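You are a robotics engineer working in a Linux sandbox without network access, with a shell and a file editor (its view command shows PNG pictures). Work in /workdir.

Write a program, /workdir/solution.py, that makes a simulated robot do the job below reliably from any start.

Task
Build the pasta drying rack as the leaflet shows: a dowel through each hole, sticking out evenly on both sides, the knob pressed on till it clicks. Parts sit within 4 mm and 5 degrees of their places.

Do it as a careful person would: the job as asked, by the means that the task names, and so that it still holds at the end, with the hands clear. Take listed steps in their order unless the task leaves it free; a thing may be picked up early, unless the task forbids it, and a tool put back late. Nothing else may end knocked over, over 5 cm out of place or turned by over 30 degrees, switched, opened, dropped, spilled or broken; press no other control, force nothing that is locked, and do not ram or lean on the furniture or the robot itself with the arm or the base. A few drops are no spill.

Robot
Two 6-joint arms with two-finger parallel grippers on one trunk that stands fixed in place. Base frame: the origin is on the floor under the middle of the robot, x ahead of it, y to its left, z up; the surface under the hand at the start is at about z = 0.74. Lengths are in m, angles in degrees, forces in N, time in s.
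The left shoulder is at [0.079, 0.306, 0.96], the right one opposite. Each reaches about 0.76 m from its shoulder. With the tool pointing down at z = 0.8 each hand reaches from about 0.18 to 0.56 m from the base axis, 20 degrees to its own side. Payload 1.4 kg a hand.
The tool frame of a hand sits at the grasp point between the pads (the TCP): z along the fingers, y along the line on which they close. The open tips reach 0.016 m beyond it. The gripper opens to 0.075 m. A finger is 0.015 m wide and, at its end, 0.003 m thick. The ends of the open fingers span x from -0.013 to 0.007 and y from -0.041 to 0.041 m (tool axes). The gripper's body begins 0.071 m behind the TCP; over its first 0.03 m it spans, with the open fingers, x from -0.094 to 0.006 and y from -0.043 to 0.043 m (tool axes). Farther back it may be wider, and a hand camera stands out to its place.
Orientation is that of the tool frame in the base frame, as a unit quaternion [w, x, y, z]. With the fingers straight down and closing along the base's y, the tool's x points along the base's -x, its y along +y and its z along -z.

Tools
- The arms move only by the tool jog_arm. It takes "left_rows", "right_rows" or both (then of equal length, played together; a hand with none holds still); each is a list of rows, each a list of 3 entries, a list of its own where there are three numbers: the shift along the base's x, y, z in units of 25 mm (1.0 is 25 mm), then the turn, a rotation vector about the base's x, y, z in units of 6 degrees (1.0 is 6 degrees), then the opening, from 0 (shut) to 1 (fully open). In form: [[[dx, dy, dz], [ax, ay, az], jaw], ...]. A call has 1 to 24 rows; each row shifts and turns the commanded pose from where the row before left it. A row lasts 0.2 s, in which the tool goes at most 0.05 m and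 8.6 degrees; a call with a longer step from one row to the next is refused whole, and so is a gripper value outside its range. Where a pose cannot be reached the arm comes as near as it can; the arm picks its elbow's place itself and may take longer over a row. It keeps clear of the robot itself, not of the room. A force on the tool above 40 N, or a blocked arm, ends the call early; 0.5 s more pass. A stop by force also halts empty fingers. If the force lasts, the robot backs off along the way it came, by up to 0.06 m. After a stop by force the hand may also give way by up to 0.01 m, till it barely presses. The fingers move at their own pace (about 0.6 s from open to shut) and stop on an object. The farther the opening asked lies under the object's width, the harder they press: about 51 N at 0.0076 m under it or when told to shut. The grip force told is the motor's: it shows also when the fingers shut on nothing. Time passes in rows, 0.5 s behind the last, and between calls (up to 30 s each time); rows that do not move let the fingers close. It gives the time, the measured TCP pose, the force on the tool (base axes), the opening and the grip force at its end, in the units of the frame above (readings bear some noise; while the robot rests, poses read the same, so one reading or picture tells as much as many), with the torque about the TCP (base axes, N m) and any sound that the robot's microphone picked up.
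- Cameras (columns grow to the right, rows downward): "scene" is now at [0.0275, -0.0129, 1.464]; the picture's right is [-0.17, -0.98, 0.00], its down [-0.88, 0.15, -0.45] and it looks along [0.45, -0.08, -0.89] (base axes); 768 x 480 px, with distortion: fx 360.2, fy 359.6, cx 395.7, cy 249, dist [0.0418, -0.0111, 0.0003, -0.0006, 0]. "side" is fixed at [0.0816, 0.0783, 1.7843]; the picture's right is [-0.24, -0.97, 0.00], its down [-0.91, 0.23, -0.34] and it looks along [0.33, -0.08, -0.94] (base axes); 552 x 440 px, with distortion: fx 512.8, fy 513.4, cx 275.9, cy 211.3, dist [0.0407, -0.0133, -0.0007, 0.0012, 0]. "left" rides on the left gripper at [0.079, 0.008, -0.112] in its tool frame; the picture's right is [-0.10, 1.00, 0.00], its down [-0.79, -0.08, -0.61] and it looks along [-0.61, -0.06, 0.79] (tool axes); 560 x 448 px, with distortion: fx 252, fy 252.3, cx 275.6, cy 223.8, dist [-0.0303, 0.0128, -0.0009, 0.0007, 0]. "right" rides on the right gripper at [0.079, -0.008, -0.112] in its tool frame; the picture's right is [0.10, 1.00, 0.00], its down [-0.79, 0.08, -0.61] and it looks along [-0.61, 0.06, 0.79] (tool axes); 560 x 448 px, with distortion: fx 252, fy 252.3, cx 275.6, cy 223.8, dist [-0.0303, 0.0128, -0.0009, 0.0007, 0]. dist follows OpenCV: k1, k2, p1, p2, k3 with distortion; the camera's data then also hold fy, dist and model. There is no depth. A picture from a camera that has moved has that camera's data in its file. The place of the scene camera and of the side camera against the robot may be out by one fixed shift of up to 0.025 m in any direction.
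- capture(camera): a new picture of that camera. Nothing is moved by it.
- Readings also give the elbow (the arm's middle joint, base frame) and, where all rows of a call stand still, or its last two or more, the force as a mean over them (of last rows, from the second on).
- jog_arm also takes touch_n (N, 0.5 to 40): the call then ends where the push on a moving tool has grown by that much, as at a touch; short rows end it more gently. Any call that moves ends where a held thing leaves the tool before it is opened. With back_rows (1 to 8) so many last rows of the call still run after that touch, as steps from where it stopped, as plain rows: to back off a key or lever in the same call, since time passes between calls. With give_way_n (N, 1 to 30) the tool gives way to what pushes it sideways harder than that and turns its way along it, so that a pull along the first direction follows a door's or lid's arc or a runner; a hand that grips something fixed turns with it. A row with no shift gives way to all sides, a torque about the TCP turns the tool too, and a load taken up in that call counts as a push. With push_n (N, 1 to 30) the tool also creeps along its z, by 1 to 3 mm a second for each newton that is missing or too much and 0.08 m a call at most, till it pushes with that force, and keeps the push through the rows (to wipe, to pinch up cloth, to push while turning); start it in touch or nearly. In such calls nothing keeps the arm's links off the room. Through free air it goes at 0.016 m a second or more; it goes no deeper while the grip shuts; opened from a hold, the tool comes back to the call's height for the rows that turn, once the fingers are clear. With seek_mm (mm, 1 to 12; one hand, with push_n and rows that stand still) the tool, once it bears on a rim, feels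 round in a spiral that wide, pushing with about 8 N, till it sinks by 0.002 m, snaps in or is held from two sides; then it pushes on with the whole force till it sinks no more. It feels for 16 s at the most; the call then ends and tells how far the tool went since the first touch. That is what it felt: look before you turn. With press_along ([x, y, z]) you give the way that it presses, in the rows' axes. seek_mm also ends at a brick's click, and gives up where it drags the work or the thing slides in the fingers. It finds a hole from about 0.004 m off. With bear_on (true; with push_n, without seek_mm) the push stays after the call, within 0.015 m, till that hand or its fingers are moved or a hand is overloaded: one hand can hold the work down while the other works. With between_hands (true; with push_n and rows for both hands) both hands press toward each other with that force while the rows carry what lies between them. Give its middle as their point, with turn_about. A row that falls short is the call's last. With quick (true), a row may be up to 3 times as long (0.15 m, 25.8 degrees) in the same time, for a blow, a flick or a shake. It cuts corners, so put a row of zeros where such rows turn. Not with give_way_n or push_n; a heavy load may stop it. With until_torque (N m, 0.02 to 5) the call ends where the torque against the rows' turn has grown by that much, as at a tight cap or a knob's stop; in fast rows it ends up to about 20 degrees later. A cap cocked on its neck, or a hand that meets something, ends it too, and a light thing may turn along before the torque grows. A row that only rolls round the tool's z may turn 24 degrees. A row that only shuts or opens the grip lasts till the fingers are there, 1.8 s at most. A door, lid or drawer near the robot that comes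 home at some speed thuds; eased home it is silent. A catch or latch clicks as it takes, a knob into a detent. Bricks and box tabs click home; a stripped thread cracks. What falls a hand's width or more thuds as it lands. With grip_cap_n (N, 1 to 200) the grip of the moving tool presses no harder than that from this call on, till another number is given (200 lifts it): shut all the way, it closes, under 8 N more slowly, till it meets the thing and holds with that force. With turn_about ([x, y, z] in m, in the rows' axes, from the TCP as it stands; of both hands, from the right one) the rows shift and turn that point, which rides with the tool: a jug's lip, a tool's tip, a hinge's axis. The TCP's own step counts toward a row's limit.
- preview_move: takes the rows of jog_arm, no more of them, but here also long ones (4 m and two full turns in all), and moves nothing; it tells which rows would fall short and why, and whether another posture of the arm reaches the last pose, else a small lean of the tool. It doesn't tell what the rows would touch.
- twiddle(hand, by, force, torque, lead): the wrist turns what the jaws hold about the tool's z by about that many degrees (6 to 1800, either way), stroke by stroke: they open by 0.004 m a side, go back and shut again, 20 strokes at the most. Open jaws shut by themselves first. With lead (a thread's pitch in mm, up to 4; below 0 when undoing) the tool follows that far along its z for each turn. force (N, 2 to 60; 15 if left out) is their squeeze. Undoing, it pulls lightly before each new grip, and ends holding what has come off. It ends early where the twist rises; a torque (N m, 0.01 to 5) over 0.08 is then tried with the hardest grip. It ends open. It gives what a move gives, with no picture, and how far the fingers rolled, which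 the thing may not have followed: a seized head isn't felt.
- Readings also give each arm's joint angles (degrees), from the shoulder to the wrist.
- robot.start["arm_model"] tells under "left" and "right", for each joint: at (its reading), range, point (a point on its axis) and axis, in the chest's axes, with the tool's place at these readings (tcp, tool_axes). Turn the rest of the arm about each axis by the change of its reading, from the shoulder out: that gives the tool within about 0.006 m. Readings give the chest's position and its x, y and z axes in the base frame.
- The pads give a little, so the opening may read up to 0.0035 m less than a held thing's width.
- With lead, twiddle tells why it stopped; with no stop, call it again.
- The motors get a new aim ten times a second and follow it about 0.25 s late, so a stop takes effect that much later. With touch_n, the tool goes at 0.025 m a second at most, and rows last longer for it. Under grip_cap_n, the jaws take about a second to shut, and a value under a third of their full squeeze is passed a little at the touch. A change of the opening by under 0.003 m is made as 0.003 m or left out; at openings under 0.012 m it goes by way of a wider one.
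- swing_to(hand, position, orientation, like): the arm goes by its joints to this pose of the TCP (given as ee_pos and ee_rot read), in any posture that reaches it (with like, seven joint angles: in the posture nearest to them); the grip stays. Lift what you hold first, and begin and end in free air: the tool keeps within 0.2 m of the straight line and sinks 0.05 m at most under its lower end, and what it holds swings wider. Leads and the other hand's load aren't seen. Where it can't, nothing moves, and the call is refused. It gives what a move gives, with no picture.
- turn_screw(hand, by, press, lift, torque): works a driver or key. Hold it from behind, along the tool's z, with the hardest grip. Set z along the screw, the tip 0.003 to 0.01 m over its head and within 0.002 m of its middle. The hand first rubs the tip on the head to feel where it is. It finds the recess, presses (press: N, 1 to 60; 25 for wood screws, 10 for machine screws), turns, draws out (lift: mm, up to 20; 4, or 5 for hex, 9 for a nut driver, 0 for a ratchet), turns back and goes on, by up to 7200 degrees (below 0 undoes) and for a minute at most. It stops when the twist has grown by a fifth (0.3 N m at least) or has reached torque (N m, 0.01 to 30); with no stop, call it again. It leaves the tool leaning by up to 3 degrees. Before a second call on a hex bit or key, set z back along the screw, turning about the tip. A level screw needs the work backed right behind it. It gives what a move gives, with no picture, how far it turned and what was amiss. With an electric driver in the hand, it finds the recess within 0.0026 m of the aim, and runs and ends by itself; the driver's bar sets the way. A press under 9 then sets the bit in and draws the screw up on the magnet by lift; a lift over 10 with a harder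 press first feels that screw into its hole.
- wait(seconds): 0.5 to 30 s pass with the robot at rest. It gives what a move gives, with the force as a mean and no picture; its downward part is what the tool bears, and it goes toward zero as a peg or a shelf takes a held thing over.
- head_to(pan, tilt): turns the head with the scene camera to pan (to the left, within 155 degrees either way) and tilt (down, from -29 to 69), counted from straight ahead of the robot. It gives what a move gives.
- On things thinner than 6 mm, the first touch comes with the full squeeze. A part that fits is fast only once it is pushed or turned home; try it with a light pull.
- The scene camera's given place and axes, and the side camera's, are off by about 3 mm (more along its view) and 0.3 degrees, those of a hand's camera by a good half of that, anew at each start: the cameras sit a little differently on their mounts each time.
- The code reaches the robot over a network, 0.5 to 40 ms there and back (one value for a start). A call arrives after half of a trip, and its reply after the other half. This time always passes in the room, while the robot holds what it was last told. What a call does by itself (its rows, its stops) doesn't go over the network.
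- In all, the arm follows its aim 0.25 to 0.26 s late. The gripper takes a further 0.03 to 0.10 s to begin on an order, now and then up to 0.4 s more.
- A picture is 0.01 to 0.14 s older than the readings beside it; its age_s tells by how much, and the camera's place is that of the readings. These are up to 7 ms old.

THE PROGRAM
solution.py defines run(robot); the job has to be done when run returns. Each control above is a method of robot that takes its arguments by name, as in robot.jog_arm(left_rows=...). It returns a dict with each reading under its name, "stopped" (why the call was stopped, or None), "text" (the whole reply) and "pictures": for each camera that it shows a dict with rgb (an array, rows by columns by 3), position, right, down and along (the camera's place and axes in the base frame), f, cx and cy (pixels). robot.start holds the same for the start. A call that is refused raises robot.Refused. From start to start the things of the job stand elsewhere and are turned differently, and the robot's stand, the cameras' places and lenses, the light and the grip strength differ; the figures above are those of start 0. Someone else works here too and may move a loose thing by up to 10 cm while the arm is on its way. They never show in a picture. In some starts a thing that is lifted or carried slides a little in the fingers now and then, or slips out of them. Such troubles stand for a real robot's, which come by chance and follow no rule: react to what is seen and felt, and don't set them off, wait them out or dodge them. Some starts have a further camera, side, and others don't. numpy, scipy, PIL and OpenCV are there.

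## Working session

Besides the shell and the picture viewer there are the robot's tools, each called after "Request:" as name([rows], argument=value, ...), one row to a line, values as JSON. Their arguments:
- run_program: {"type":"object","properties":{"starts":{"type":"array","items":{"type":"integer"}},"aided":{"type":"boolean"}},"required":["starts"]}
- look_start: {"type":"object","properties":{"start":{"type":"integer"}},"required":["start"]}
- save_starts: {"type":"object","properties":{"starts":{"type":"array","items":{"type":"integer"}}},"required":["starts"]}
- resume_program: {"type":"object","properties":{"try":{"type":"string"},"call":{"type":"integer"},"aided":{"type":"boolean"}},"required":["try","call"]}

Start 0 reads:
time: 0.0
left_ee_pos: [0.2998, 0.3937, 0.9648]
left_ee_rot: [-0.002, -0.003, 1.0, 0.003]
left_wrist_force: [0.8, -0.1, 0.7]
left_torque: [0.02, 0.0, 0.01]
left_width: 0.075
left_finger_force: 0.1
left_joint angles: [-18.1, 6.0, 0.0, 101.7, 72.4, 90.4, -17.9]
left_elbow: [0.105, 0.315, 1.2231]
right_ee_pos: [0.3162, -0.2356, 1.0283]
right_ee_rot: [0.0, -0.002, 1.0, 0.003]
right_wrist_force: [-0.6, -0.5, 0.2]
right_torque: [0.01, -0.03, -0.04]
right_width: 0.075
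right_finger_force: 0.1
right_joint angles: [12.0, 8.6, 0.0, 84.3, 87.1, 89.7, 11.7]
right_elbow: [0.1178, -0.2879, 1.221]
chest position: [-0.0002, 0.0002, 0.9601]
chest axes: [[1.0, 0.0, 0.0], [0.0, 1.0, 0.0], [0.0, 0.0, 1.0]]
head pan, tilt: [-10.0, 63.0]
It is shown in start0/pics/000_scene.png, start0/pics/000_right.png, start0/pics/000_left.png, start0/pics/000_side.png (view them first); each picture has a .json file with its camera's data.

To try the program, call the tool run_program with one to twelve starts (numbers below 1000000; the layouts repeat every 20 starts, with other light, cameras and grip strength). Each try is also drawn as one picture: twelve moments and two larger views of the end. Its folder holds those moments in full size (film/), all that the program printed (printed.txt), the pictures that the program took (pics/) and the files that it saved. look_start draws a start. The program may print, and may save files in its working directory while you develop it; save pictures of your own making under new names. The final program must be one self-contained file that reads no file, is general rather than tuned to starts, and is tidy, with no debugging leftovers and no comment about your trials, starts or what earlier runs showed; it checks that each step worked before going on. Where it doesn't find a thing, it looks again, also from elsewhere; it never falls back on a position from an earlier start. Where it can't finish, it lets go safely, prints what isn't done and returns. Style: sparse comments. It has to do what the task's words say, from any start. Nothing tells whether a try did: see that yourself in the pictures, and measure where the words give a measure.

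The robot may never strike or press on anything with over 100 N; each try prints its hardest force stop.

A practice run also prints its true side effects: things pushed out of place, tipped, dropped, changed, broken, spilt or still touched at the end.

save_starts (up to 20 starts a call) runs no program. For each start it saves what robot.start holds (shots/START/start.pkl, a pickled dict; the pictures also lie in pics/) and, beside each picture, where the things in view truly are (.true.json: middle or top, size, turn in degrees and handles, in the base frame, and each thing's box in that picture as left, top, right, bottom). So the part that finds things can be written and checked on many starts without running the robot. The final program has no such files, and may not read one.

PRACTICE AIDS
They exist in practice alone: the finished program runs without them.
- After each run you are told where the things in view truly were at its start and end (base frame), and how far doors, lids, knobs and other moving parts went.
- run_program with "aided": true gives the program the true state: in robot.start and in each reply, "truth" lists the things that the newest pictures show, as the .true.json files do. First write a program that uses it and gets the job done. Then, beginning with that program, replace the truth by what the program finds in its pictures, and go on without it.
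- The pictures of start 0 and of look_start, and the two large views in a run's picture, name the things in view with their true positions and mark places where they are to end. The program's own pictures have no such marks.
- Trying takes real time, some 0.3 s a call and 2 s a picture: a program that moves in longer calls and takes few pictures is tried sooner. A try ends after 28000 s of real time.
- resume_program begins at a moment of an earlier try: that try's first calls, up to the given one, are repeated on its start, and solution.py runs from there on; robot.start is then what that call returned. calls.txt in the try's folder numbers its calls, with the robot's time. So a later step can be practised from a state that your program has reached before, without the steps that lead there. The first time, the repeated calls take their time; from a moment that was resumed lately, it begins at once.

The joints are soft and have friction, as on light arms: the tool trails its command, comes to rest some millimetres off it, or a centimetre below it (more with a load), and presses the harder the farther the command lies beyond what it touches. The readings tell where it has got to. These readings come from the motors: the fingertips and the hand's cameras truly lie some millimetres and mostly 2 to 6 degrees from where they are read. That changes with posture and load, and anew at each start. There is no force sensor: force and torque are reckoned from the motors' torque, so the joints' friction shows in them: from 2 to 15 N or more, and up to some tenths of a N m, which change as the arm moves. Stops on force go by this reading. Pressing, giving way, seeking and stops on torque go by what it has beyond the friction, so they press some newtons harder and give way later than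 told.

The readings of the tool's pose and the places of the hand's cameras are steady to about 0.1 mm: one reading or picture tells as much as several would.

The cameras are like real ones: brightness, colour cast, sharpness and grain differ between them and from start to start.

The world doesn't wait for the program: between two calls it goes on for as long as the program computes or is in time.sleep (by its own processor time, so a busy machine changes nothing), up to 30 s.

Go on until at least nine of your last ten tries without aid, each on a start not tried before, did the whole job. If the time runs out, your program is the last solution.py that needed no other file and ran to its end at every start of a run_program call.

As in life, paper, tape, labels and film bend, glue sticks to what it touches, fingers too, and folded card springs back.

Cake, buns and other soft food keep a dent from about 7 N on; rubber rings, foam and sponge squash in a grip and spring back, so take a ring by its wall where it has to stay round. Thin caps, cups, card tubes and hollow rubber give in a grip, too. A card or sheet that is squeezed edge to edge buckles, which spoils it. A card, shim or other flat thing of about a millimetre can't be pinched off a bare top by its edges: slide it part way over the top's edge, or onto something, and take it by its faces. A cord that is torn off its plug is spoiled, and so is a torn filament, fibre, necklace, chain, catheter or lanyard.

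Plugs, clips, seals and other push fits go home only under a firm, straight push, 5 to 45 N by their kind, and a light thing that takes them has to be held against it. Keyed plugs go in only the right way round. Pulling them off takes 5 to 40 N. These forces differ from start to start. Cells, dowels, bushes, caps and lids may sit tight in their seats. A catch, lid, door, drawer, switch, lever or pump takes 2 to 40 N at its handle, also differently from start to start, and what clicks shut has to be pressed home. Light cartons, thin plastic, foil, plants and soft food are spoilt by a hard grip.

```bash
cd /workdir; ls -laR . | head -50; cat start0/pics/*.json; nproc; free -g; python3 -c "import numpy, scipy, cv2, PIL; print(numpy.__version__, scipy.__version__, cv2.__version__, PIL.__version__)"; pip list 2>/dev/null
```

```text
.:
total 16
drwxr-xr-x  4 agent agent 4096 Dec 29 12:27 .
drwxr-xr-x 22 root  root  4096 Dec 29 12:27 ..
drwxr-xr-x  2 agent agent 4096 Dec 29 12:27 pics
drwxr-xr-x  3 agent agent 4096 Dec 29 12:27 start0

./pics:
total 8
drwxr-xr-x 2 agent agent 4096 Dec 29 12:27 .
drwxr-xr-x 4 agent agent 4096 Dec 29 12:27 ..

./start0:
total 12
drwxr-xr-x 3 agent agent 4096 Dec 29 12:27 .
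drwxr-xr-x 4 agent agent 4096 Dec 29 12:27 ..
drwxr-xr-x 2 agent agent 4096 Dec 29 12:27 pics

./start0/pics:
total 1696
drwxr-xr-x 2 agent agent   4096 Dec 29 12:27 .
drwxr-xr-x 3 agent agent   4096 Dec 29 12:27 ..
-rw-r--r-- 1 agent agent    274 Jan  1  1970 000_left.json
-rw-r--r-- 1 agent agent 361030 Jan  1  1970 000_left.png
-rw-r--r-- 1 agent agent    277 Jan  1  1970 000_right.json
-rw-r--r-- 1 agent agent 354548 Jan  1  1970 000_right.png
-rw-r--r-- 1 agent agent    276 Jan  1  1970 000_scene.json
-rw-r--r-- 1 agent agent 602539 Jan  1  1970 000_scene.png
-rw-r--r-- 1 agent agent    277 Jan  1  1970 000_side.json
-rw-r--r-- 1 agent agent 382572 Jan  1  1970 000_side.png
{"position": [0.221, 0.4004, 1.0777], "right": [0.0927, 0.9957, 0.0043], "down": [0.79, -0.0762, 0.6084], "along": [0.6061, -0.053, -0.7936], "f": 252.0, "cx": 275.6, "cy": 223.8, "fy": 252.3, "dist": [-0.0303, 0.0128, -0.0009, 0.0007, 0], "model": "radial", "age_s": 0.048}{"position": [0.2366, -0.2444, 1.1407], "right": [-0.102, 0.9948, 0.0049], "down": [0.7873, 0.0778, 0.6117], "along": [0.6081, 0.0663, -0.7911], "f": 252.0, "cx": 275.6, "cy": 223.8, "fy": 252.3, "dist": [-0.0303, 0.0128, -0.0009, 0.0007, 0], "model": "radial", "age_s": 0.041}{"position": [0.0275, -0.0129, 1.464], "right": [-0.173, -0.9849, 0.0], "down": [-0.8772, 0.154, -0.4547], "along": [0.4479, -0.0787, -0.8906], "f": 360.2, "cx": 395.7, "cy": 249.0, "fy": 359.6, "dist": [0.0418, -0.0111, 0.0003, -0.0006, 0], "model": "radial", "age_s": 0.051}{"position": [0.0816, 0.0783, 1.7843], "right": [-0.2397, -0.9708, 0.0], "down": [-0.9128, 0.2254, -0.3405], "along": [0.3306, -0.0816, -0.9402], "f": 512.8, "cx": 275.9, "cy": 211.3, "fy": 513.4, "dist": [0.0407, -0.0133, -0.0007, 0.0012, 0], "model": "radial", "age_s": 0.03}2
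               total        used        free      shared  buff/cache   available
Mem:               3           0           3           0           0           3
Swap:              0           0           0
2.3.5 1.16.1 4.12.0 12.3.0
```

View /workdir/start0/pics/000_scene.png

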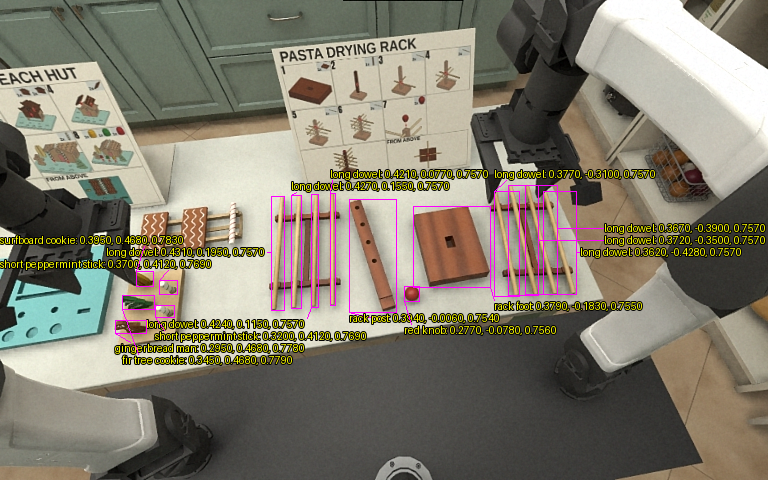

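View /workdir/start0/pics/000_right.png

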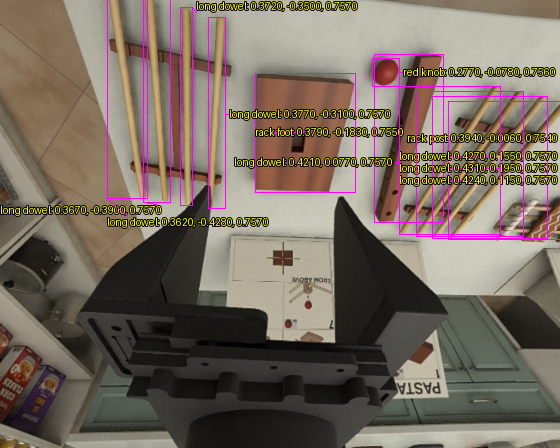

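View /workdir/start0/pics/000_left.png

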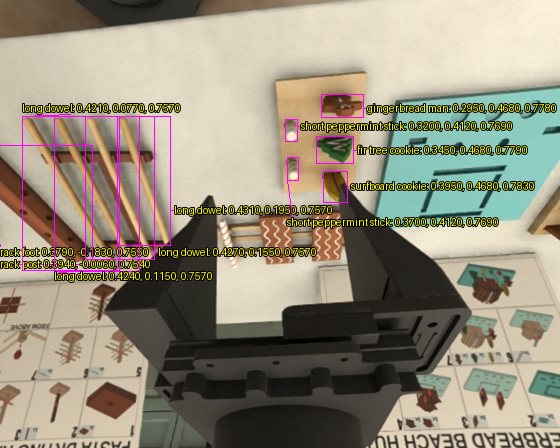

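View /workdir/start0/pics/000_side.png

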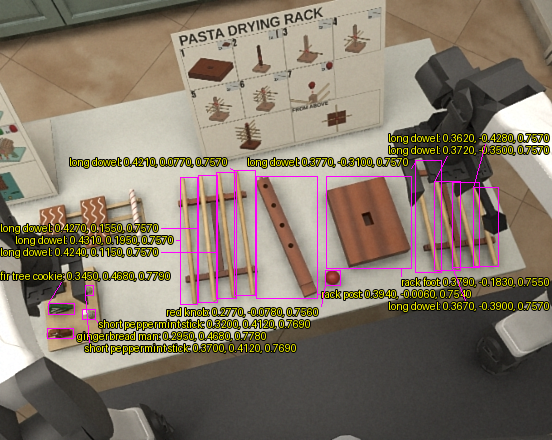

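Request:
save_starts(starts=[0,1,2,3,4,5,6,7,8,9,10,11,12,13,14,15,16,17,18,19])

```text
shots/0: start.pkl, pics/000_scene.true.json, pics/000_right.true.json, pics/000_left.true.json, pics/000_side.true.json
shots/1: start.pkl, pics/000_scene.true.json, pics/000_right.true.json, pics/000_left.true.json, pics/000_side.true.json
shots/2: start.pkl, pics/000_scene.true.json, pics/000_right.true.json, pics/000_left.true.json, pics/000_side.true.json
shots/3: start.pkl, pics/000_scene.true.json, pics/000_right.true.json, pics/000_left.true.json, pics/000_side.true.json
shots/4: start.pkl, pics/000_scene.true.json, pics/000_right.true.json, pics/000_left.true.json, pics/000_side.true.json
shots/5: start.pkl, pics/000_scene.true.json, pics/000_right.true.json, pics/000_left.true.json, pics/000_side.true.json
shots/6: start.pkl, pics/000_scene.true.json, pics/000_right.true.json, pics/000_left.true.json, pics/000_side.true.json
shots/7: start.pkl, pics/000_scene.true.json, pics/000_right.true.json, pics/000_left.true.json, pics/000_side.true.json
shots/8: start.pkl, pics/000_scene.true.json, pics/000_right.true.json, pics/000_left.true.json, pics/000_side.true.json
shots/9: start.pkl, pics/000_scene.true.json, pics/000_right.true.json, pics/000_left.true.json, pics/000_side.true.json
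shots/10: start.pkl, pics/000_scene.true.json, pics/000_right.true.json, pics/000_left.true.json, pics/000_side.true.json
shots/11: start.pkl, pics/000_scene.true.json, pics/000_right.true.json, pics/000_left.true.json, pics/000_side.true.json
shots/12: start.pkl, pics/000_scene.true.json, pics/000_right.true.json, pics/000_left.true.json, pics/000_side.true.json
shots/13: start.pkl, pics/000_scene.true.json, pics/000_right.true.json, pics/000_left.true.json, pics/000_side.true.json
shots/14: start.pkl, pics/000_scene.true.json, pics/000_right.true.json, pics/000_left.true.json, pics/000_side.true.json
shots/15: start.pkl, pics/000_scene.true.json, pics/000_right.true.json, pics/000_left.true.json, pics/000_side.true.json
shots/16: start.pkl, pics/000_scene.true.json, pics/000_right.true.json, pics/000_left.true.json, pics/000_side.true.json
shots/17: start.pkl, pics/000_scene.true.json, pics/000_right.true.json, pics/000_left.true.json, pics/000_side.true.json
shots/18: start.pkl, pics/000_scene.true.json, pics/000_right.true.json, pics/000_left.true.json, pics/000_side.true.json
shots/19: start.pkl, pics/000_scene.true.json, pics/000_right.true.json, pics/000_left.true.json, pics/000_side.true.json
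```

```bash
cd /workdir; ls -R shots | head -40; cat shots/0/pics/*scene*.true.json
```

```text
shots:
0
1
10
11
12
13
14
15
16
17
18
19
2
3
4
5
6
7
8
9

shots/0:
pics
start.pkl

shots/0/pics:
000_left.json
000_left.png
000_left.true.json
000_right.json
000_right.png
000_right.true.json
000_scene.json
000_scene.png
000_scene.true.json
000_side.json
000_side.png
000_side.true.json

{"time_s": 0.0, "things": [{"name": "rack foot", "centre": [0.379, -0.183, 0.755], "size": [0.17, 0.13, 0.03], "yaw": -179.0, "tilt": 0, "foot_top_z": [0.74, 0.77], "box": [413, 206, 490, 287]}, {"name": "rack post", "centre": [0.394, -0.006, 0.754], "size": [0.028, 0.028, 0.282], "yaw": -82.0, "tilt": 90, "foot_top_z": [0.74, 0.768], "box": [349, 199, 396, 312]}, {"name": "long dowel", "centre": [0.431, 0.195, 0.757], "size": [0.28, 0.01, 0.01], "yaw": -5.0, "tilt": 7, "foot_top_z": [0.751, 0.763], "box": [271, 196, 284, 310]}, {"name": "long dowel", "centre": [0.427, 0.155, 0.757], "size": [0.28, 0.01, 0.01], "yaw": -5.0, "tilt": 7, "foot_top_z": [0.751, 0.763], "box": [291, 195, 301, 308]}, {"name": "long dowel", "centre": [0.377, -0.31, 0.757], "size": [0.28, 0.01, 0.01], "yaw": -7.0, "tilt": 7, "foot_top_z": [0.751, 0.763], "box": [494, 191, 519, 296]}, {"name": "long dowel", "centre": [0.372, -0.35, 0.757], "size": [0.28, 0.01, 0.01], "yaw": -7.0, "tilt": 7, "foot_top_z": [0.751, 0.763], "box": [508, 185, 538, 295]}, {"name": "long dowel", "centre": [0.424, 0.115, 0.757], "size": [0.28, 0.01, 0.01], "yaw": -5.0, "tilt": 7, "foot_top_z": [0.751, 0.763], "box": [311, 194, 318, 307]}, {"name": "long dowel", "centre": [0.421, 0.077, 0.757], "size": [0.28, 0.01, 0.01], "yaw": -5.0, "tilt": 7, "foot_top_z": [0.751, 0.763], "box": [330, 193, 335, 305]}, {"name": "long dowel", "centre": [0.367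, -0.39, 0.757], "size": [0.28, 0.01, 0.01], "yaw": -7.0, "tilt": 7, "foot_top_z": [0.751, 0.763], "box": [525, 185, 557, 294]}, {"name": "long dowel", "centre": [0.362, -0.428, 0.757], "size": [0.28, 0.01, 0.01], "yaw": -7.0, "tilt": 7, "foot_top_z": [0.751, 0.763], "box": [543, 191, 576, 294]}, {"name": "red knob", "centre": [0.277, -0.078, 0.756], "size": [0.032, 0.032, 0.032], "yaw": -175.0, "tilt": 0, "foot_top_z": [0.74, 0.772], "box": [404, 286, 419, 301]}, {"name": "short peppermint stick", "centre": [0.32, 0.412, 0.769], "size": [0.012, 0.012, 0.05], "yaw": -90.0, "tilt": 0, "foot_top_z": [0.744, 0.794], "box": [155, 305, 174, 317]}, {"name": "gingerbread man", "centre": [0.295, 0.468, 0.778], "size": [0.044, 0.008, 0.068], "yaw": -90.0, "tilt": 0, "foot_top_z": [0.744, 0.811], "box": [115, 320, 146, 333]}, {"name": "short peppermint stick", "centre": [0.37, 0.412, 0.769], "size": [0.012, 0.012, 0.05], "yaw": -90.0, "tilt": 0, "foot_top_z": [0.744, 0.794], "box": [159, 280, 177, 294]}, {"name": "fir tree cookie", "centre": [0.345, 0.468, 0.779], "size": [0.048, 0.008, 0.07], "yaw": -90.0, "tilt": 0, "foot_top_z": [0.744, 0.814], "box": [122, 295, 154, 309]}, {"name": "surfboard cookie", "centre": [0.395, 0.468, 0.783], "size": [0.028, 0.008, 0.078], "yaw": -90.0, "tilt": 0, "foot_top_z": [0.744, 0.822], "box": [136, 271, 153, 286]}]}
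```

```bash
cd /workdir; mkdir -p dev v; python3 - <<'E'
import pickle, numpy as np, json
s=pickle.load(open('shots/0/start.pkl','rb'))
for k,v in s.items():
    if k=='pictures':
        for c,p in v.items(): print(c,{a:(b if a!='rgb' else b.shape) for a,b in p.items()})
    else: print(k,repr(v))
from PIL import Image
im=Image.open('shots/0/pics/000_scene.png'); im.crop((260,20,490,190)).resize((1380,1020),Image.LANCZOS).save('v/a.png')
for i in range(20):
    T={}
    for c in ['scene','side','left','right']:
        try: t=json.load(open(f'shots/{i}/pics/000_{c}.true.json'))
        except: continue
        for x in t['things']: T[(x['name'],tuple(x['centre']))]=x
    print('---',i)
    for k,x in sorted(T.items()):
        print('  ',x['name'],x['centre'],x['size'],x['yaw'],x['tilt'],x['foot_top_z']) if any(w in x['name'] for w in ['rack','dowel','knob']) and ('dowel' not in x['name'] or i<0) else None
    print('   dowels',[(x['centre'][:2],x['yaw']) for k,x in sorted(T.items()) if 'dowel' in x['name']], set(tuple(x['size']) for k,x in T.items() if 'dowel' in x['name']))
    print('   others',set(k[0] for k in T if not any(w in k[0] for w in ['rack','dowel','knob'])))
E
```

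```text
stopped None
text 'time: 0.0\nleft_ee_pos: [0.2998, 0.3937, 0.9648]\nleft_ee_rot: [-0.002, -0.003, 1.0, 0.003]\nleft_wrist_force: [0.8, -0.1, 0.7]\nleft_torque: [0.02, 0.0, 0.01]\nleft_width: 0.075\nleft_finger_force: 0.1\nleft_joint angles: [-18.1, 6.0, 0.0, 101.7, 72.4, 90.4, -17.9]\nleft_elbow: [0.105, 0.315, 1.2231]\nright_ee_pos: [0.3162, -0.2356, 1.0283]\nright_ee_rot: [0.0, -0.002, 1.0, 0.003]\nright_wrist_force: [-0.6, -0.5, 0.2]\nright_torque: [0.01, -0.03, -0.04]\nright_width: 0.075\nright_finger_force: 0.1\nright_joint angles: [12.0, 8.6, 0.0, 84.3, 87.1, 89.7, 11.7]\nright_elbow: [0.1178, -0.2879, 1.221]\nchest position: [-0.0002, 0.0002, 0.9601]\nchest axes: [[1.0, 0.0, 0.0], [0.0, 1.0, 0.0], [0.0, 0.0, 1.0]]\nhead pan, tilt: [-10.0, 63.0]'
time 0.0
left_ee_pos [0.2998, 0.3937, 0.9648]
left_ee_rot [-0.002, -0.003, 1.0, 0.003]
left_wrist_force [0.8, -0.1, 0.7]
left_torque [0.02, 0.0, 0.01]
left_width 0.075
left_finger_force 0.1
left_joint angles [-18.1, 6.0, 0.0, 101.7, 72.4, 90.4, -17.9]
left_elbow [0.105, 0.315, 1.2231]
right_ee_pos [0.3162, -0.2356, 1.0283]
right_ee_rot [0.0, -0.002, 1.0, 0.003]
right_wrist_force [-0.6, -0.5, 0.2]
right_torque [0.01, -0.03, -0.04]
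right_width 0.075
right_finger_force 0.1
right_joint angles [12.0, 8.6, 0.0, 84.3, 87.1, 89.7, 11.7]
right_elbow [0.1178, -0.2879, 1.221]
chest position [-0.0002, 0.0002, 0.9601]
chest axes [[1.0, 0.0, 0.0], [0.0, 1.0, 0.0], [0.0, 0.0, 1.0]]
head pan, tilt [-10.0, 63.0]
scene {'position': array([ 0.0275, -0.0129,  1.464 ]), 'right': array([-0.173 , -0.9849,  0.    ]), 'down': array([-0.8772,  0.154 , -0.4547]), 'along': array([ 0.4479, -0.0787, -0.8906]), 'f': 360.2, 'cx': 395.7, 'cy': 249.0, 'fy': 359.6, 'dist': array([ 0.0418, -0.0111,  0.0003, -0.0006,  0.    ]), 'model': 'radial', 'age_s': 0.051, 'rgb': (480, 768, 3)}
right {'position': array([ 0.2366, -0.2444,  1.1407]), 'right': array([-0.102 ,  0.9948,  0.0049]), 'down': array([0.7873, 0.0778, 0.6117]), 'along': array([ 0.6081,  0.0663, -0.7911]), 'f': 252.0, 'cx': 275.6, 'cy': 223.8, 'fy': 252.3, 'dist': array([-0.0303,  0.0128, -0.0009,  0.0007,  0.    ]), 'model': 'radial', 'age_s': 0.041, 'rgb': (448, 560, 3)}
left {'position': array([0.221 , 0.4004, 1.0777]), 'right': array([0.0927, 0.9957, 0.0043]), 'down': array([ 0.79  , -0.0762,  0.6084]), 'along': array([ 0.6061, -0.053 , -0.7936]), 'f': 252.0, 'cx': 275.6, 'cy': 223.8, 'fy': 252.3, 'dist': array([-0.0303,  0.0128, -0.0009,  0.0007,  0.    ]), 'model': 'radial', 'age_s': 0.048, 'rgb': (448, 560, 3)}
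side {'position': array([0.0816, 0.0783, 1.7843]), 'right': array([-0.2397, -0.9708,  0.    ]), 'down': array([-0.9128,  0.2254, -0.3405]), 'along': array([ 0.3306, -0.0816, -0.9402]), 'f': 512.8, 'cx': 275.9, 'cy': 211.3, 'fy': 513.4, 'dist': array([ 0.0407, -0.0133, -0.0007,  0.0012,  0.    ]), 'model': 'radial', 'age_s': 0.03, 'rgb': (440, 552, 3)}
arm_model {'left': {'at': [-18.15, 6.01, 0.0, 101.7, 72.39, 90.35, -17.88], 'range': [[-148.0, 173.0], [-88.0, 118.0], [0.0, 0.0], [2.0, 175.0], [-88.0, 88.0], [2.0, 178.0], [-118.0, 118.0]], 'point': [[0.06, 0.3, -0.0409], [0.079, 0.3062, 0.0], [0.079, 0.3062, 0.0], [0.1053, 0.3148, 0.2625], [0.3444, 0.3932, 0.2452], [0.3818, 0.4055, 0.1711], [0.3442, 0.3934, 0.1359]], 'axis': [[0.0, 0.0, -1.0], [-0.3115, 0.9502, 0.0], [0.0, 0.0, 0.0], [-0.3115, 0.9502, 0.0], [-0.3115, 0.9502, 0.0], [0.9502, 0.3115, -0.0018], [0.0036, -0.0053, 1.0]], 'slides': [False, False, False, False, False, False, False], 'tcp': [0.2997, 0.3939, 0.005], 'tool_axes': [[-1.0, -0.0048, 0.0036], [-0.0047, 1.0, 0.0053], [-0.0036, 0.0053, -1.0]]}, 'right': {'at': [11.96, 8.55, 0.0, 84.35, 87.06, 89.69, 11.72], 'range': [[-148.0, 173.0], [-88.0, 118.0], [0.0, 0.0], [2.0, 175.0], [-88.0, 88.0], [2.0, 178.0], [-118.0, 118.0]], 'point': [[0.06, -0.3, -0.0409], [0.0796, -0.2958, 0.0], [0.0796, -0.2958, 0.0], [0.118, -0.2877, 0.2611], [0.3603, -0.2363, 0.3086], [0.399, -0.2282, 0.2346], [0.3603, -0.2362, 0.1993]], 'axis': [[0.0, 0.0, 1.0], [-0.2073, 0.9783, 0.0], [0.0, 0.0, 0.0], [-0.2073, 0.9783, 0.0], [-0.2073, 0.9783, 0.0], [-0.9783, -0.2073, -0.0007], [-0.0004, 0.0055, -1.0]], 'slides': [False, False, False, False, False, False, False], 'tcp': [0.3163, -0.2356, 0.0683], 'tool_axes': [[-1.0, -0.0043, 0.0004], [-0.0043, 1.0, 0.0055], [-0.0004, 0.0055, -1.0]]}}
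--- 0
   rack foot [0.379, -0.183, 0.755] [0.17, 0.13, 0.03] -179.0 0 [0.74, 0.77]
   rack post [0.394, -0.006, 0.754] [0.028, 0.028, 0.282] -82.0 90 [0.74, 0.768]
   red knob [0.277, -0.078, 0.756] [0.032, 0.032, 0.032] -175.0 0 [0.74, 0.772]
   dowels [([0.362, -0.428], -7.0), ([0.367, -0.39], -7.0), ([0.372, -0.35], -7.0), ([0.377, -0.31], -7.0), ([0.421, 0.077], -5.0), ([0.424, 0.115], -5.0), ([0.427, 0.155], -5.0), ([0.431, 0.195], -5.0)] {(0.28, 0.01, 0.01)}
   others {'short peppermint stick', 'surfboard cookie', 'gingerbread man', 'fir tree cookie'}
--- 1
   rack foot [0.405, -0.09, 0.755] [0.17, 0.13, 0.03] -105.0 0 [0.74, 0.77]
   rack post [0.339, 0.059, 0.754] [0.028, 0.028, 0.282] -86.0 90 [0.74, 0.768]
   red knob [0.249, -0.128, 0.756] [0.032, 0.032, 0.032] -98.0 0 [0.74, 0.772]
   dowels [([0.333, 0.188], -90.0), ([0.352, -0.304], -91.0), ([0.332, 0.248], 0.0), ([0.333, 0.129], 0.0), ([0.333, 0.168], 0.0), ([0.333, 0.208], 0.0), ([0.351, -0.364], -1.0), ([0.352, -0.325], -1.0), ([0.352, -0.285], -1.0), ([0.353, -0.245], -1.0)] {(0.28, 0.01, 0.01), (0.15, 0.182, 0.017)}
   others {'long peppermint stick', 'leaflet'}
--- 2
   rack foot [0.26, -0.149, 0.755] [0.17, 0.13, 0.03] -175.0 0 [0.74, 0.77]
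   rack post [0.327, -0.03, 0.754] [0.028, 0.028, 0.282] -91.0 90 [0.74, 0.768]
   red knob [0.396, -0.23, 0.756] [0.032, 0.032, 0.032] 64.0 0 [0.74, 0.772]
   dowels [([0.283, -0.389], -95.0), ([0.294, 0.118], -92.0), ([0.278, -0.449], -5.0), ([0.281, -0.41], -5.0), ([0.284, -0.37], -5.0), ([0.287, -0.33], -5.0), ([0.292, 0.058], -2.0), ([0.293, 0.097], -2.0), ([0.295, 0.137], -2.0), ([0.297, 0.177], -2.0)] {(0.28, 0.01, 0.01), (0.15, 0.182, 0.017)}
   others {'short peppermint stick', 'long peppermint stick', 'leaflet'}
--- 3
   rack foot [0.301, -0.052, 0.755] [0.17, 0.13, 0.03] 84.0 0 [0.74, 0.77]
   rack post [0.351, 0.07, 0.754] [0.028, 0.028, 0.282] -90.0 90 [0.74, 0.768]
   red knob [0.459, -0.069, 0.756] [0.032, 0.032, 0.032] -160.0 0 [0.74, 0.772]
   dowels [([0.334, -0.25], -80.0), ([0.343, 0.221], -85.0), ([0.323, -0.192], 10.0), ([0.331, -0.231], 10.0), ([0.338, -0.27], 10.0), ([0.338, 0.28], 5.0), ([0.341, 0.24], 5.0), ([0.345, -0.309], 10.0), ([0.345, 0.2], 5.0), ([0.349, 0.162], 5.0)] {(0.28, 0.01, 0.01), (0.15, 0.182, 0.017)}
   others {'short peppermint stick', 'long peppermint stick', 'leaflet'}
--- 4
   rack foot [0.353, -0.007, 0.755] [0.17, 0.13, 0.03] -102.0 0 [0.74, 0.77]
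   rack post [0.314, 0.12, 0.754] [0.028, 0.028, 0.282] -90.0 90 [0.74, 0.768]
   red knob [0.222, -0.118, 0.756] [0.032, 0.032, 0.032] 59.0 0 [0.74, 0.772]
   dowels [([0.283, -0.239], -94.0), ([0.309, 0.27], -88.0), ([0.278, -0.298], -4.0), ([0.281, -0.26], -4.0), ([0.284, -0.22], -4.0), ([0.287, -0.18], -4.0), ([0.307, 0.329], 2.0), ([0.308, 0.289], 2.0), ([0.309, 0.249], 2.0), ([0.311, 0.21], 2.0)] {(0.28, 0.01, 0.01), (0.15, 0.182, 0.017)}
   others {'gingerbread roof', 'long peppermint stick', 'leaflet'}
--- 5
   rack foot [0.368, -0.112, 0.755] [0.17, 0.13, 0.03] -90.0 0 [0.74, 0.77]
   rack post [0.298, 0.03, 0.754] [0.028, 0.028, 0.282] -91.0 90 [0.74, 0.768]
   red knob [0.269, -0.143, 0.756] [0.032, 0.032, 0.032] 103.0 0 [0.74, 0.772]
   dowels [([0.274, 0.148], -85.0), ([0.318, -0.375], -91.0), ([0.269, 0.208], 5.0), ([0.272, 0.168], 5.0), ([0.276, 0.128], 5.0), ([0.28, 0.089], 5.0), ([0.317, -0.435], -1.0), ([0.318, -0.396], -1.0), ([0.319, -0.356], -1.0), ([0.319, -0.316], -1.0)] {(0.28, 0.01, 0.01), (0.15, 0.182, 0.017)}
   others {'short peppermint stick', 'long peppermint stick', 'leaflet'}
--- 6
   rack foot [0.382, -0.107, 0.755] [0.17, 0.13, 0.03] -85.0 0 [0.74, 0.77]
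   rack post [0.354, 0.026, 0.754] [0.028, 0.028, 0.282] -93.0 90 [0.74, 0.768]
   red knob [0.259, -0.117, 0.756] [0.032, 0.032, 0.032] 31.0 0 [0.74, 0.772]
   dowels [([0.321, -0.344], -96.0), ([0.363, 0.155], -87.0), ([0.314, -0.403], -6.0), ([0.319, -0.364], -6.0), ([0.323, -0.324], -6.0), ([0.327, -0.285], -6.0), ([0.359, 0.215], 3.0), ([0.362, 0.175], 3.0), ([0.364, 0.135], 3.0), ([0.367, 0.096], 3.0)] {(0.28, 0.01, 0.01), (0.15, 0.182, 0.017)}
   others {'short peppermint stick', 'long peppermint stick', 'leaflet'}
--- 7
   rack foot [0.282, -0.006, 0.755] [0.17, 0.13, 0.03] -84.0 0 [0.74, 0.77]
   rack post [0.298, 0.127, 0.754] [0.028, 0.028, 0.282] -93.0 90 [0.74, 0.768]
   red knob [0.326, -0.149, 0.756] [0.032, 0.032, 0.032] -175.0 0 [0.74, 0.772]
   dowels [([0.277, 0.275], -85.0), ([0.327, -0.268], -85.0), ([0.272, 0.334], 5.0), ([0.275, 0.294], 5.0), ([0.278, 0.254], 5.0), ([0.282, 0.215], 5.0), ([0.322, -0.209], 5.0), ([0.325, -0.249], 5.0), ([0.328, -0.289], 5.0), ([0.331, -0.328], 5.0)] {(0.28, 0.01, 0.01), (0.15, 0.182, 0.017)}
   others {'gingerbread roof', 'long peppermint stick', 'leaflet'}
--- 8
   rack foot [0.44, -0.035, 0.755] [0.17, 0.13, 0.03] -89.0 0 [0.74, 0.77]
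   rack post [0.39, 0.114, 0.754] [0.028, 0.028, 0.282] -88.0 90 [0.74, 0.768]
   red knob [0.336, -0.035, 0.756] [0.032, 0.032, 0.032] 110.0 0 [0.74, 0.772]
   dowels [([0.39, 0.246], -84.0), ([0.42, -0.244], -92.0), ([0.384, 0.305], 6.0), ([0.388, 0.265], 6.0), ([0.392, 0.225], 6.0), ([0.396, 0.187], 6.0), ([0.418, -0.304], -2.0), ([0.42, -0.265], -2.0), ([0.421, -0.225], -2.0), ([0.422, -0.185], -2.0)] {(0.28, 0.01, 0.01), (0.15, 0.182, 0.017)}
   others {'short peppermint stick', 'long peppermint stick', 'leaflet'}
--- 9
   rack foot [0.558, -0.061, 0.755] [0.17, 0.13, 0.03] -127.0 0 [0.74, 0.77]
   rack post [0.493, 0.107, 0.754] [0.028, 0.028, 0.282] -95.0 90 [0.74, 0.768]
   red knob [0.361, -0.004, 0.756] [0.032, 0.032, 0.032] -156.0 0 [0.74, 0.772]
   dowels [([0.478, -0.273], -95.0), ([0.472, -0.332], -5.0), ([0.476, -0.294], -5.0), ([0.48, -0.254], -5.0), ([0.483, -0.214], -5.0), ([0.498, 0.319], 6.0), ([0.502, 0.279], 6.0), ([0.506, 0.239], 6.0), ([0.511, 0.201], 6.0)] {(0.28, 0.01, 0.01), (0.15, 0.182, 0.017)}
   others {'short peppermint stick', 'gingerbread man', 'fir tree cookie'}
--- 10
   cookie rack [0.395, 0.45, 0.747] [0.104, 0.15, 0.014] -90.0 0 [0.74, 0.754]
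   rack foot [0.456, -0.109, 0.755] [0.17, 0.13, 0.03] -94.0 0 [0.74, 0.77]
   rack post [0.487, 0.031, 0.754] [0.028, 0.028, 0.282] -91.0 90 [0.74, 0.768]
   red knob [0.581, -0.126, 0.756] [0.032, 0.032, 0.032] -94.0 0 [0.74, 0.772]
   dowels [([0.424, 0.222], 12.0), ([0.433, 0.183], 12.0), ([0.441, 0.144], 12.0), ([0.449, 0.106], 12.0), ([0.462, -0.42], -9.0), ([0.469, -0.381], -9.0), ([0.475, -0.342], -9.0), ([0.481, -0.302], -9.0)] {(0.28, 0.01, 0.01)}
   others {'short peppermint stick', 'gingerbread man', 'fir tree cookie'}
--- 11
   rack foot [0.305, -0.154, 0.755] [0.17, 0.13, 0.03] 22.0 0 [0.74, 0.77]
   rack post [0.343, -0.019, 0.754] [0.028, 0.028, 0.282] -89.0 90 [0.74, 0.768]
   red knob [0.446, -0.279, 0.756] [0.032, 0.032, 0.032] 130.0 0 [0.74, 0.772]
   dowels [([0.358, -0.412], -103.0), ([0.379, 0.113], -88.0), ([0.345, -0.47], -13.0), ([0.354, -0.432], -13.0), ([0.363, -0.393], -13.0), ([0.371, -0.354], -13.0), ([0.377, 0.172], 2.0), ([0.378, 0.132], 2.0), ([0.379, 0.092], 2.0), ([0.381, 0.053], 2.0)] {(0.28, 0.01, 0.01), (0.15, 0.182, 0.017)}
   others {'short peppermint stick', 'long peppermint stick'}
--- 12
   rack foot [0.462, 0.044, 0.755] [0.17, 0.13, 0.03] 157.0 0 [0.74, 0.77]
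   rack post [0.363, 0.175, 0.754] [0.028, 0.028, 0.282] -90.0 90 [0.74, 0.768]
   red knob [0.312, -0.045, 0.756] [0.032, 0.032, 0.032] 155.0 0 [0.74, 0.772]
   dowels [([0.397, -0.234], -91.0), ([0.428, 0.317], -87.0), ([0.396, -0.293], -1.0), ([0.396, -0.254], -1.0), ([0.397, -0.214], -1.0), ([0.398, -0.174], -1.0), ([0.425, 0.377], 3.0), ([0.427, 0.337], 3.0), ([0.43, 0.297], 3.0), ([0.432, 0.258], 3.0)] {(0.28, 0.01, 0.01), (0.15, 0.182, 0.017)}
   others {'short peppermint stick', 'long peppermint stick', 'leaflet'}
--- 13
   rack foot [0.456, -0.011, 0.755] [0.17, 0.13, 0.03] -90.0 0 [0.74, 0.77]
   rack post [0.38, 0.123, 0.754] [0.028, 0.028, 0.282] -94.0 90 [0.74, 0.768]
   red knob [0.355, -0.059, 0.756] [0.032, 0.032, 0.032] 93.0 0 [0.74, 0.772]
   dowels [([0.392, 0.266], -89.0), ([0.459, -0.264], -84.0), ([0.392, 0.245], 1.0), ([0.392, 0.285], 1.0), ([0.392, 0.325], 1.0), ([0.393, 0.206], 1.0), ([0.453, -0.204], 6.0), ([0.457, -0.244], 6.0), ([0.461, -0.284], 6.0), ([0.465, -0.323], 6.0)] {(0.28, 0.01, 0.01), (0.15, 0.182, 0.017)}
   others {'long peppermint stick', 'leaflet'}
--- 14
   rack foot [0.375, -0.06, 0.755] [0.17, 0.13, 0.03] 166.0 0 [0.74, 0.77]
   rack post [0.293, 0.068, 0.754] [0.028, 0.028, 0.282] -90.0 90 [0.74, 0.768]
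   red knob [0.233, 0.0, 0.756] [0.032, 0.032, 0.032] -2.0 0 [0.74, 0.772]
   dowels [([0.325, -0.321], -99.0), ([0.34, 0.216], -90.0), ([0.316, -0.38], -9.0), ([0.322, -0.342], -9.0), ([0.328, -0.302], -9.0), ([0.334, -0.262], -9.0), ([0.339, 0.235], 0.0), ([0.339, 0.275], 0.0), ([0.34, 0.156], 0.0), ([0.34, 0.195], 0.0)] {(0.28, 0.01, 0.01), (0.15, 0.182, 0.017)}
   others {'short peppermint stick', 'long peppermint stick', 'leaflet'}
--- 15
   rack foot [0.399, -0.017, 0.755] [0.17, 0.13, 0.03] -85.0 0 [0.74, 0.77]
   rack post [0.388, 0.113, 0.754] [0.028, 0.028, 0.282] -88.0 90 [0.74, 0.768]
   red knob [0.533, -0.047, 0.756] [0.032, 0.032, 0.032] 91.0 0 [0.74, 0.772]
   dowels [([0.363, 0.258], -91.0), ([0.397, -0.272], -84.0), ([0.362, 0.199], -1.0), ([0.363, 0.238], -1.0), ([0.364, 0.278], -1.0), ([0.364, 0.318], -1.0), ([0.392, -0.213], 6.0), ([0.395, -0.253], 6.0), ([0.399, -0.293], 6.0), ([0.403, -0.332], 6.0)] {(0.28, 0.01, 0.01), (0.15, 0.182, 0.017)}
   others {'short peppermint stick', 'long peppermint stick', 'leaflet'}
--- 16
   rack foot [0.346, -0.127, 0.755] [0.17, 0.13, 0.03] -90.0 0 [0.74, 0.77]
   rack post [0.341, 0.022, 0.754] [0.028, 0.028, 0.282] -93.0 90 [0.74, 0.768]
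   red knob [0.246, -0.215, 0.756] [0.032, 0.032, 0.032] 169.0 0 [0.74, 0.772]
   dowels [([0.335, 0.164], -76.0), ([0.34, -0.379], -85.0), ([0.322, 0.222], 14.0), ([0.331, 0.183], 14.0), ([0.335, -0.32], 5.0), ([0.339, -0.36], 5.0), ([0.34, 0.144], 14.0), ([0.342, -0.4], 5.0), ([0.345, -0.438], 5.0), ([0.349, 0.106], 14.0)] {(0.28, 0.01, 0.01), (0.15, 0.182, 0.017)}
   others {'short peppermint stick', 'long peppermint stick', 'leaflet'}
--- 17
   cookie rack [0.395, 0.55, 0.747] [0.104, 0.15, 0.014] -90.0 0 [0.74, 0.754]
   rack foot [0.498, -0.033, 0.755] [0.17, 0.13, 0.03] -9.0 0 [0.74, 0.77]
   rack post [0.464, 0.103, 0.754] [0.028, 0.028, 0.282] -95.0 90 [0.74, 0.768]
   red knob [0.336, -0.06, 0.756] [0.032, 0.032, 0.032] -98.0 0 [0.74, 0.772]
   dowels [([0.455, 0.175], -6.0), ([0.456, -0.307], -9.0), ([0.459, 0.214], -6.0), ([0.462, -0.268], -9.0), ([0.463, 0.254], -6.0), ([0.467, -0.228], -9.0), ([0.467, 0.294], -6.0), ([0.473, -0.189], -9.0)] {(0.28, 0.01, 0.01)}
   others {'short peppermint stick', 'gingerbread man', 'fir tree cookie'}
--- 18
   rack foot [0.486, -0.009, 0.755] [0.17, 0.13, 0.03] -74.0 0 [0.74, 0.77]
   rack post [0.443, 0.123, 0.754] [0.028, 0.028, 0.282] -89.0 90 [0.74, 0.768]
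   red knob [0.311, -0.118, 0.756] [0.032, 0.032, 0.032] 91.0 0 [0.74, 0.772]
   dowels [([0.463, 0.273], -83.0), ([0.465, -0.281], -92.0), ([0.456, 0.332], 7.0), ([0.461, 0.292], 7.0), ([0.462, -0.34], -2.0), ([0.464, -0.301], -2.0), ([0.465, -0.261], -2.0), ([0.465, 0.252], 7.0), ([0.467, -0.221], -2.0), ([0.47, 0.214], 7.0)] {(0.28, 0.01, 0.01), (0.15, 0.182, 0.017)}
   others {'short peppermint stick', 'long peppermint stick', 'leaflet'}
--- 19
   rack foot [0.278, -0.066, 0.755] [0.17, 0.13, 0.03] -80.0 0 [0.74, 0.77]
   rack post [0.31, 0.069, 0.754] [0.028, 0.028, 0.282] -91.0 90 [0.74, 0.768]
   red knob [0.431, -0.122, 0.756] [0.032, 0.032, 0.032] -34.0 0 [0.74, 0.772]
   dowels [([0.318, 0.212], -86.0), ([0.327, -0.31], -78.0), ([0.314, -0.252], 12.0), ([0.314, 0.271], 4.0), ([0.317, 0.231], 4.0), ([0.32, 0.191], 4.0), ([0.322, 0.152], 4.0), ([0.323, -0.291], 12.0), ([0.331, -0.33], 12.0), ([0.339, -0.369], 12.0)] {(0.28, 0.01, 0.01), (0.15, 0.182, 0.017)}
   others {'gingerbread roof', 'long peppermint stick', 'leaflet'}
```

View /workdir/v/a.png

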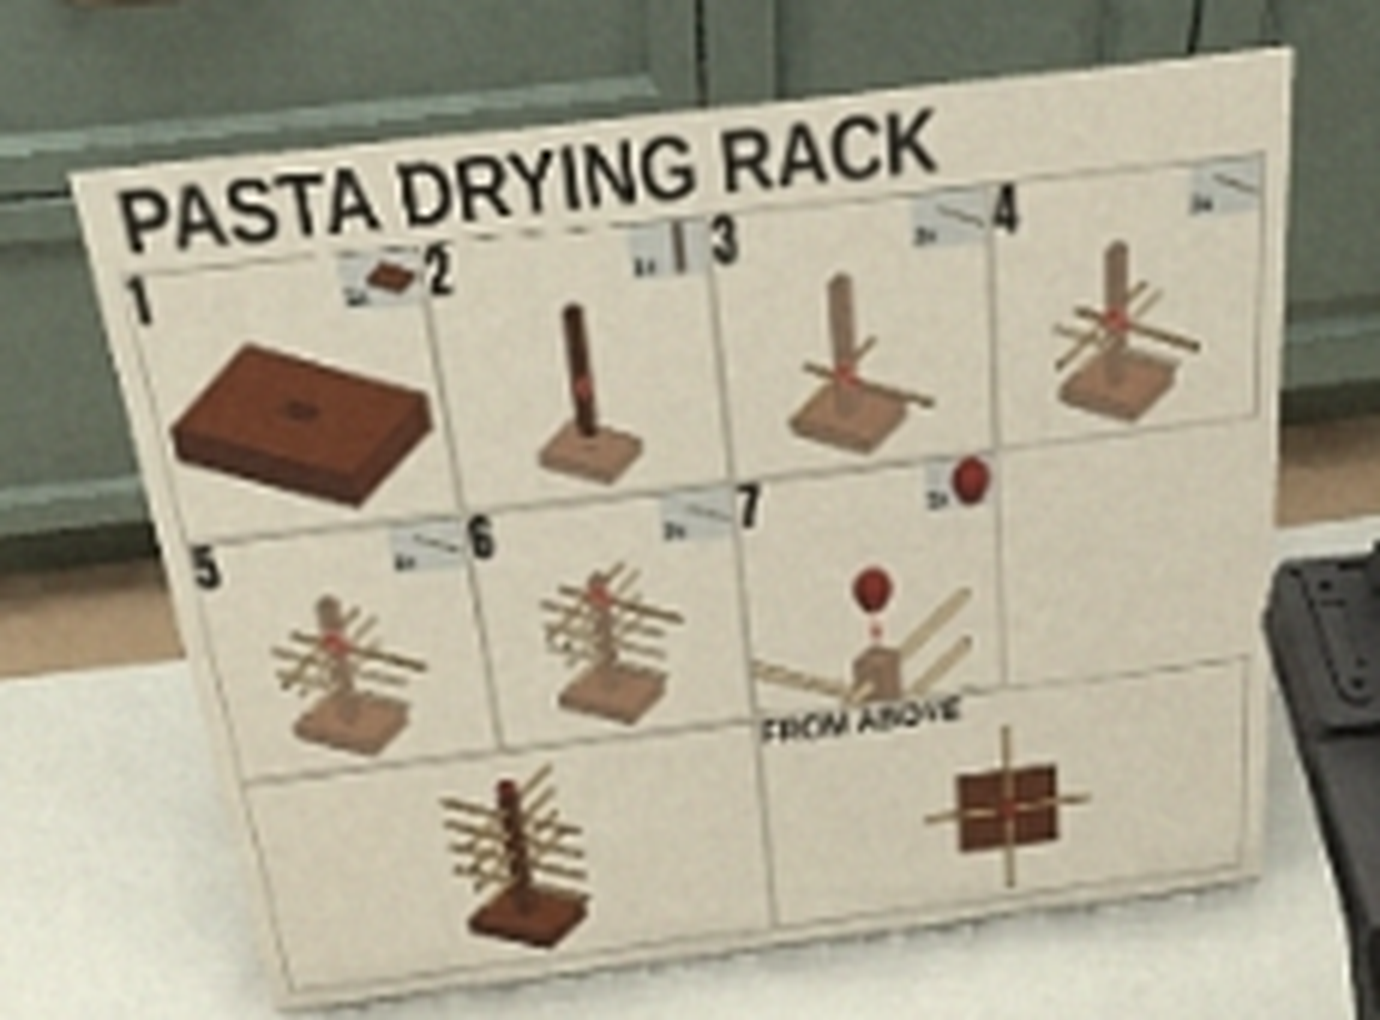

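```bash
cd /workdir; python3 - <<'E'
from PIL import Image, ImageDraw
import os
for b in range(2):
    W=Image.new('RGB',(768*3//1,480*4))
    for k in range(10):
        i=b*10+k
        im=Image.open(f'shots/{i}/pics/000_scene.png').convert('RGB'); print(i,im.size, os.path.exists(f'shots/{i}/pics/000_side.png'))
        ImageDraw.Draw(im).text((5,5),str(i),fill=(255,255,0))
        W.paste(im,((k%3)*768,(k//3)*480))
    W.save(f'v/all{b}.png')
E
```

```text
0 (768, 480) True
1 (768, 480) True
2 (768, 480) True
3 (768, 480) True
4 (768, 480) True
5 (768, 480) True
6 (768, 480) True
7 (768, 480) True
8 (768, 480) True
9 (768, 480) True
10 (768, 480) True
11 (768, 480) True
12 (768, 480) True
13 (768, 480) True
14 (768, 480) True
15 (768, 480) True
16 (768, 480) True
17 (768, 480) True
18 (768, 480) True
19 (768, 480) True
```

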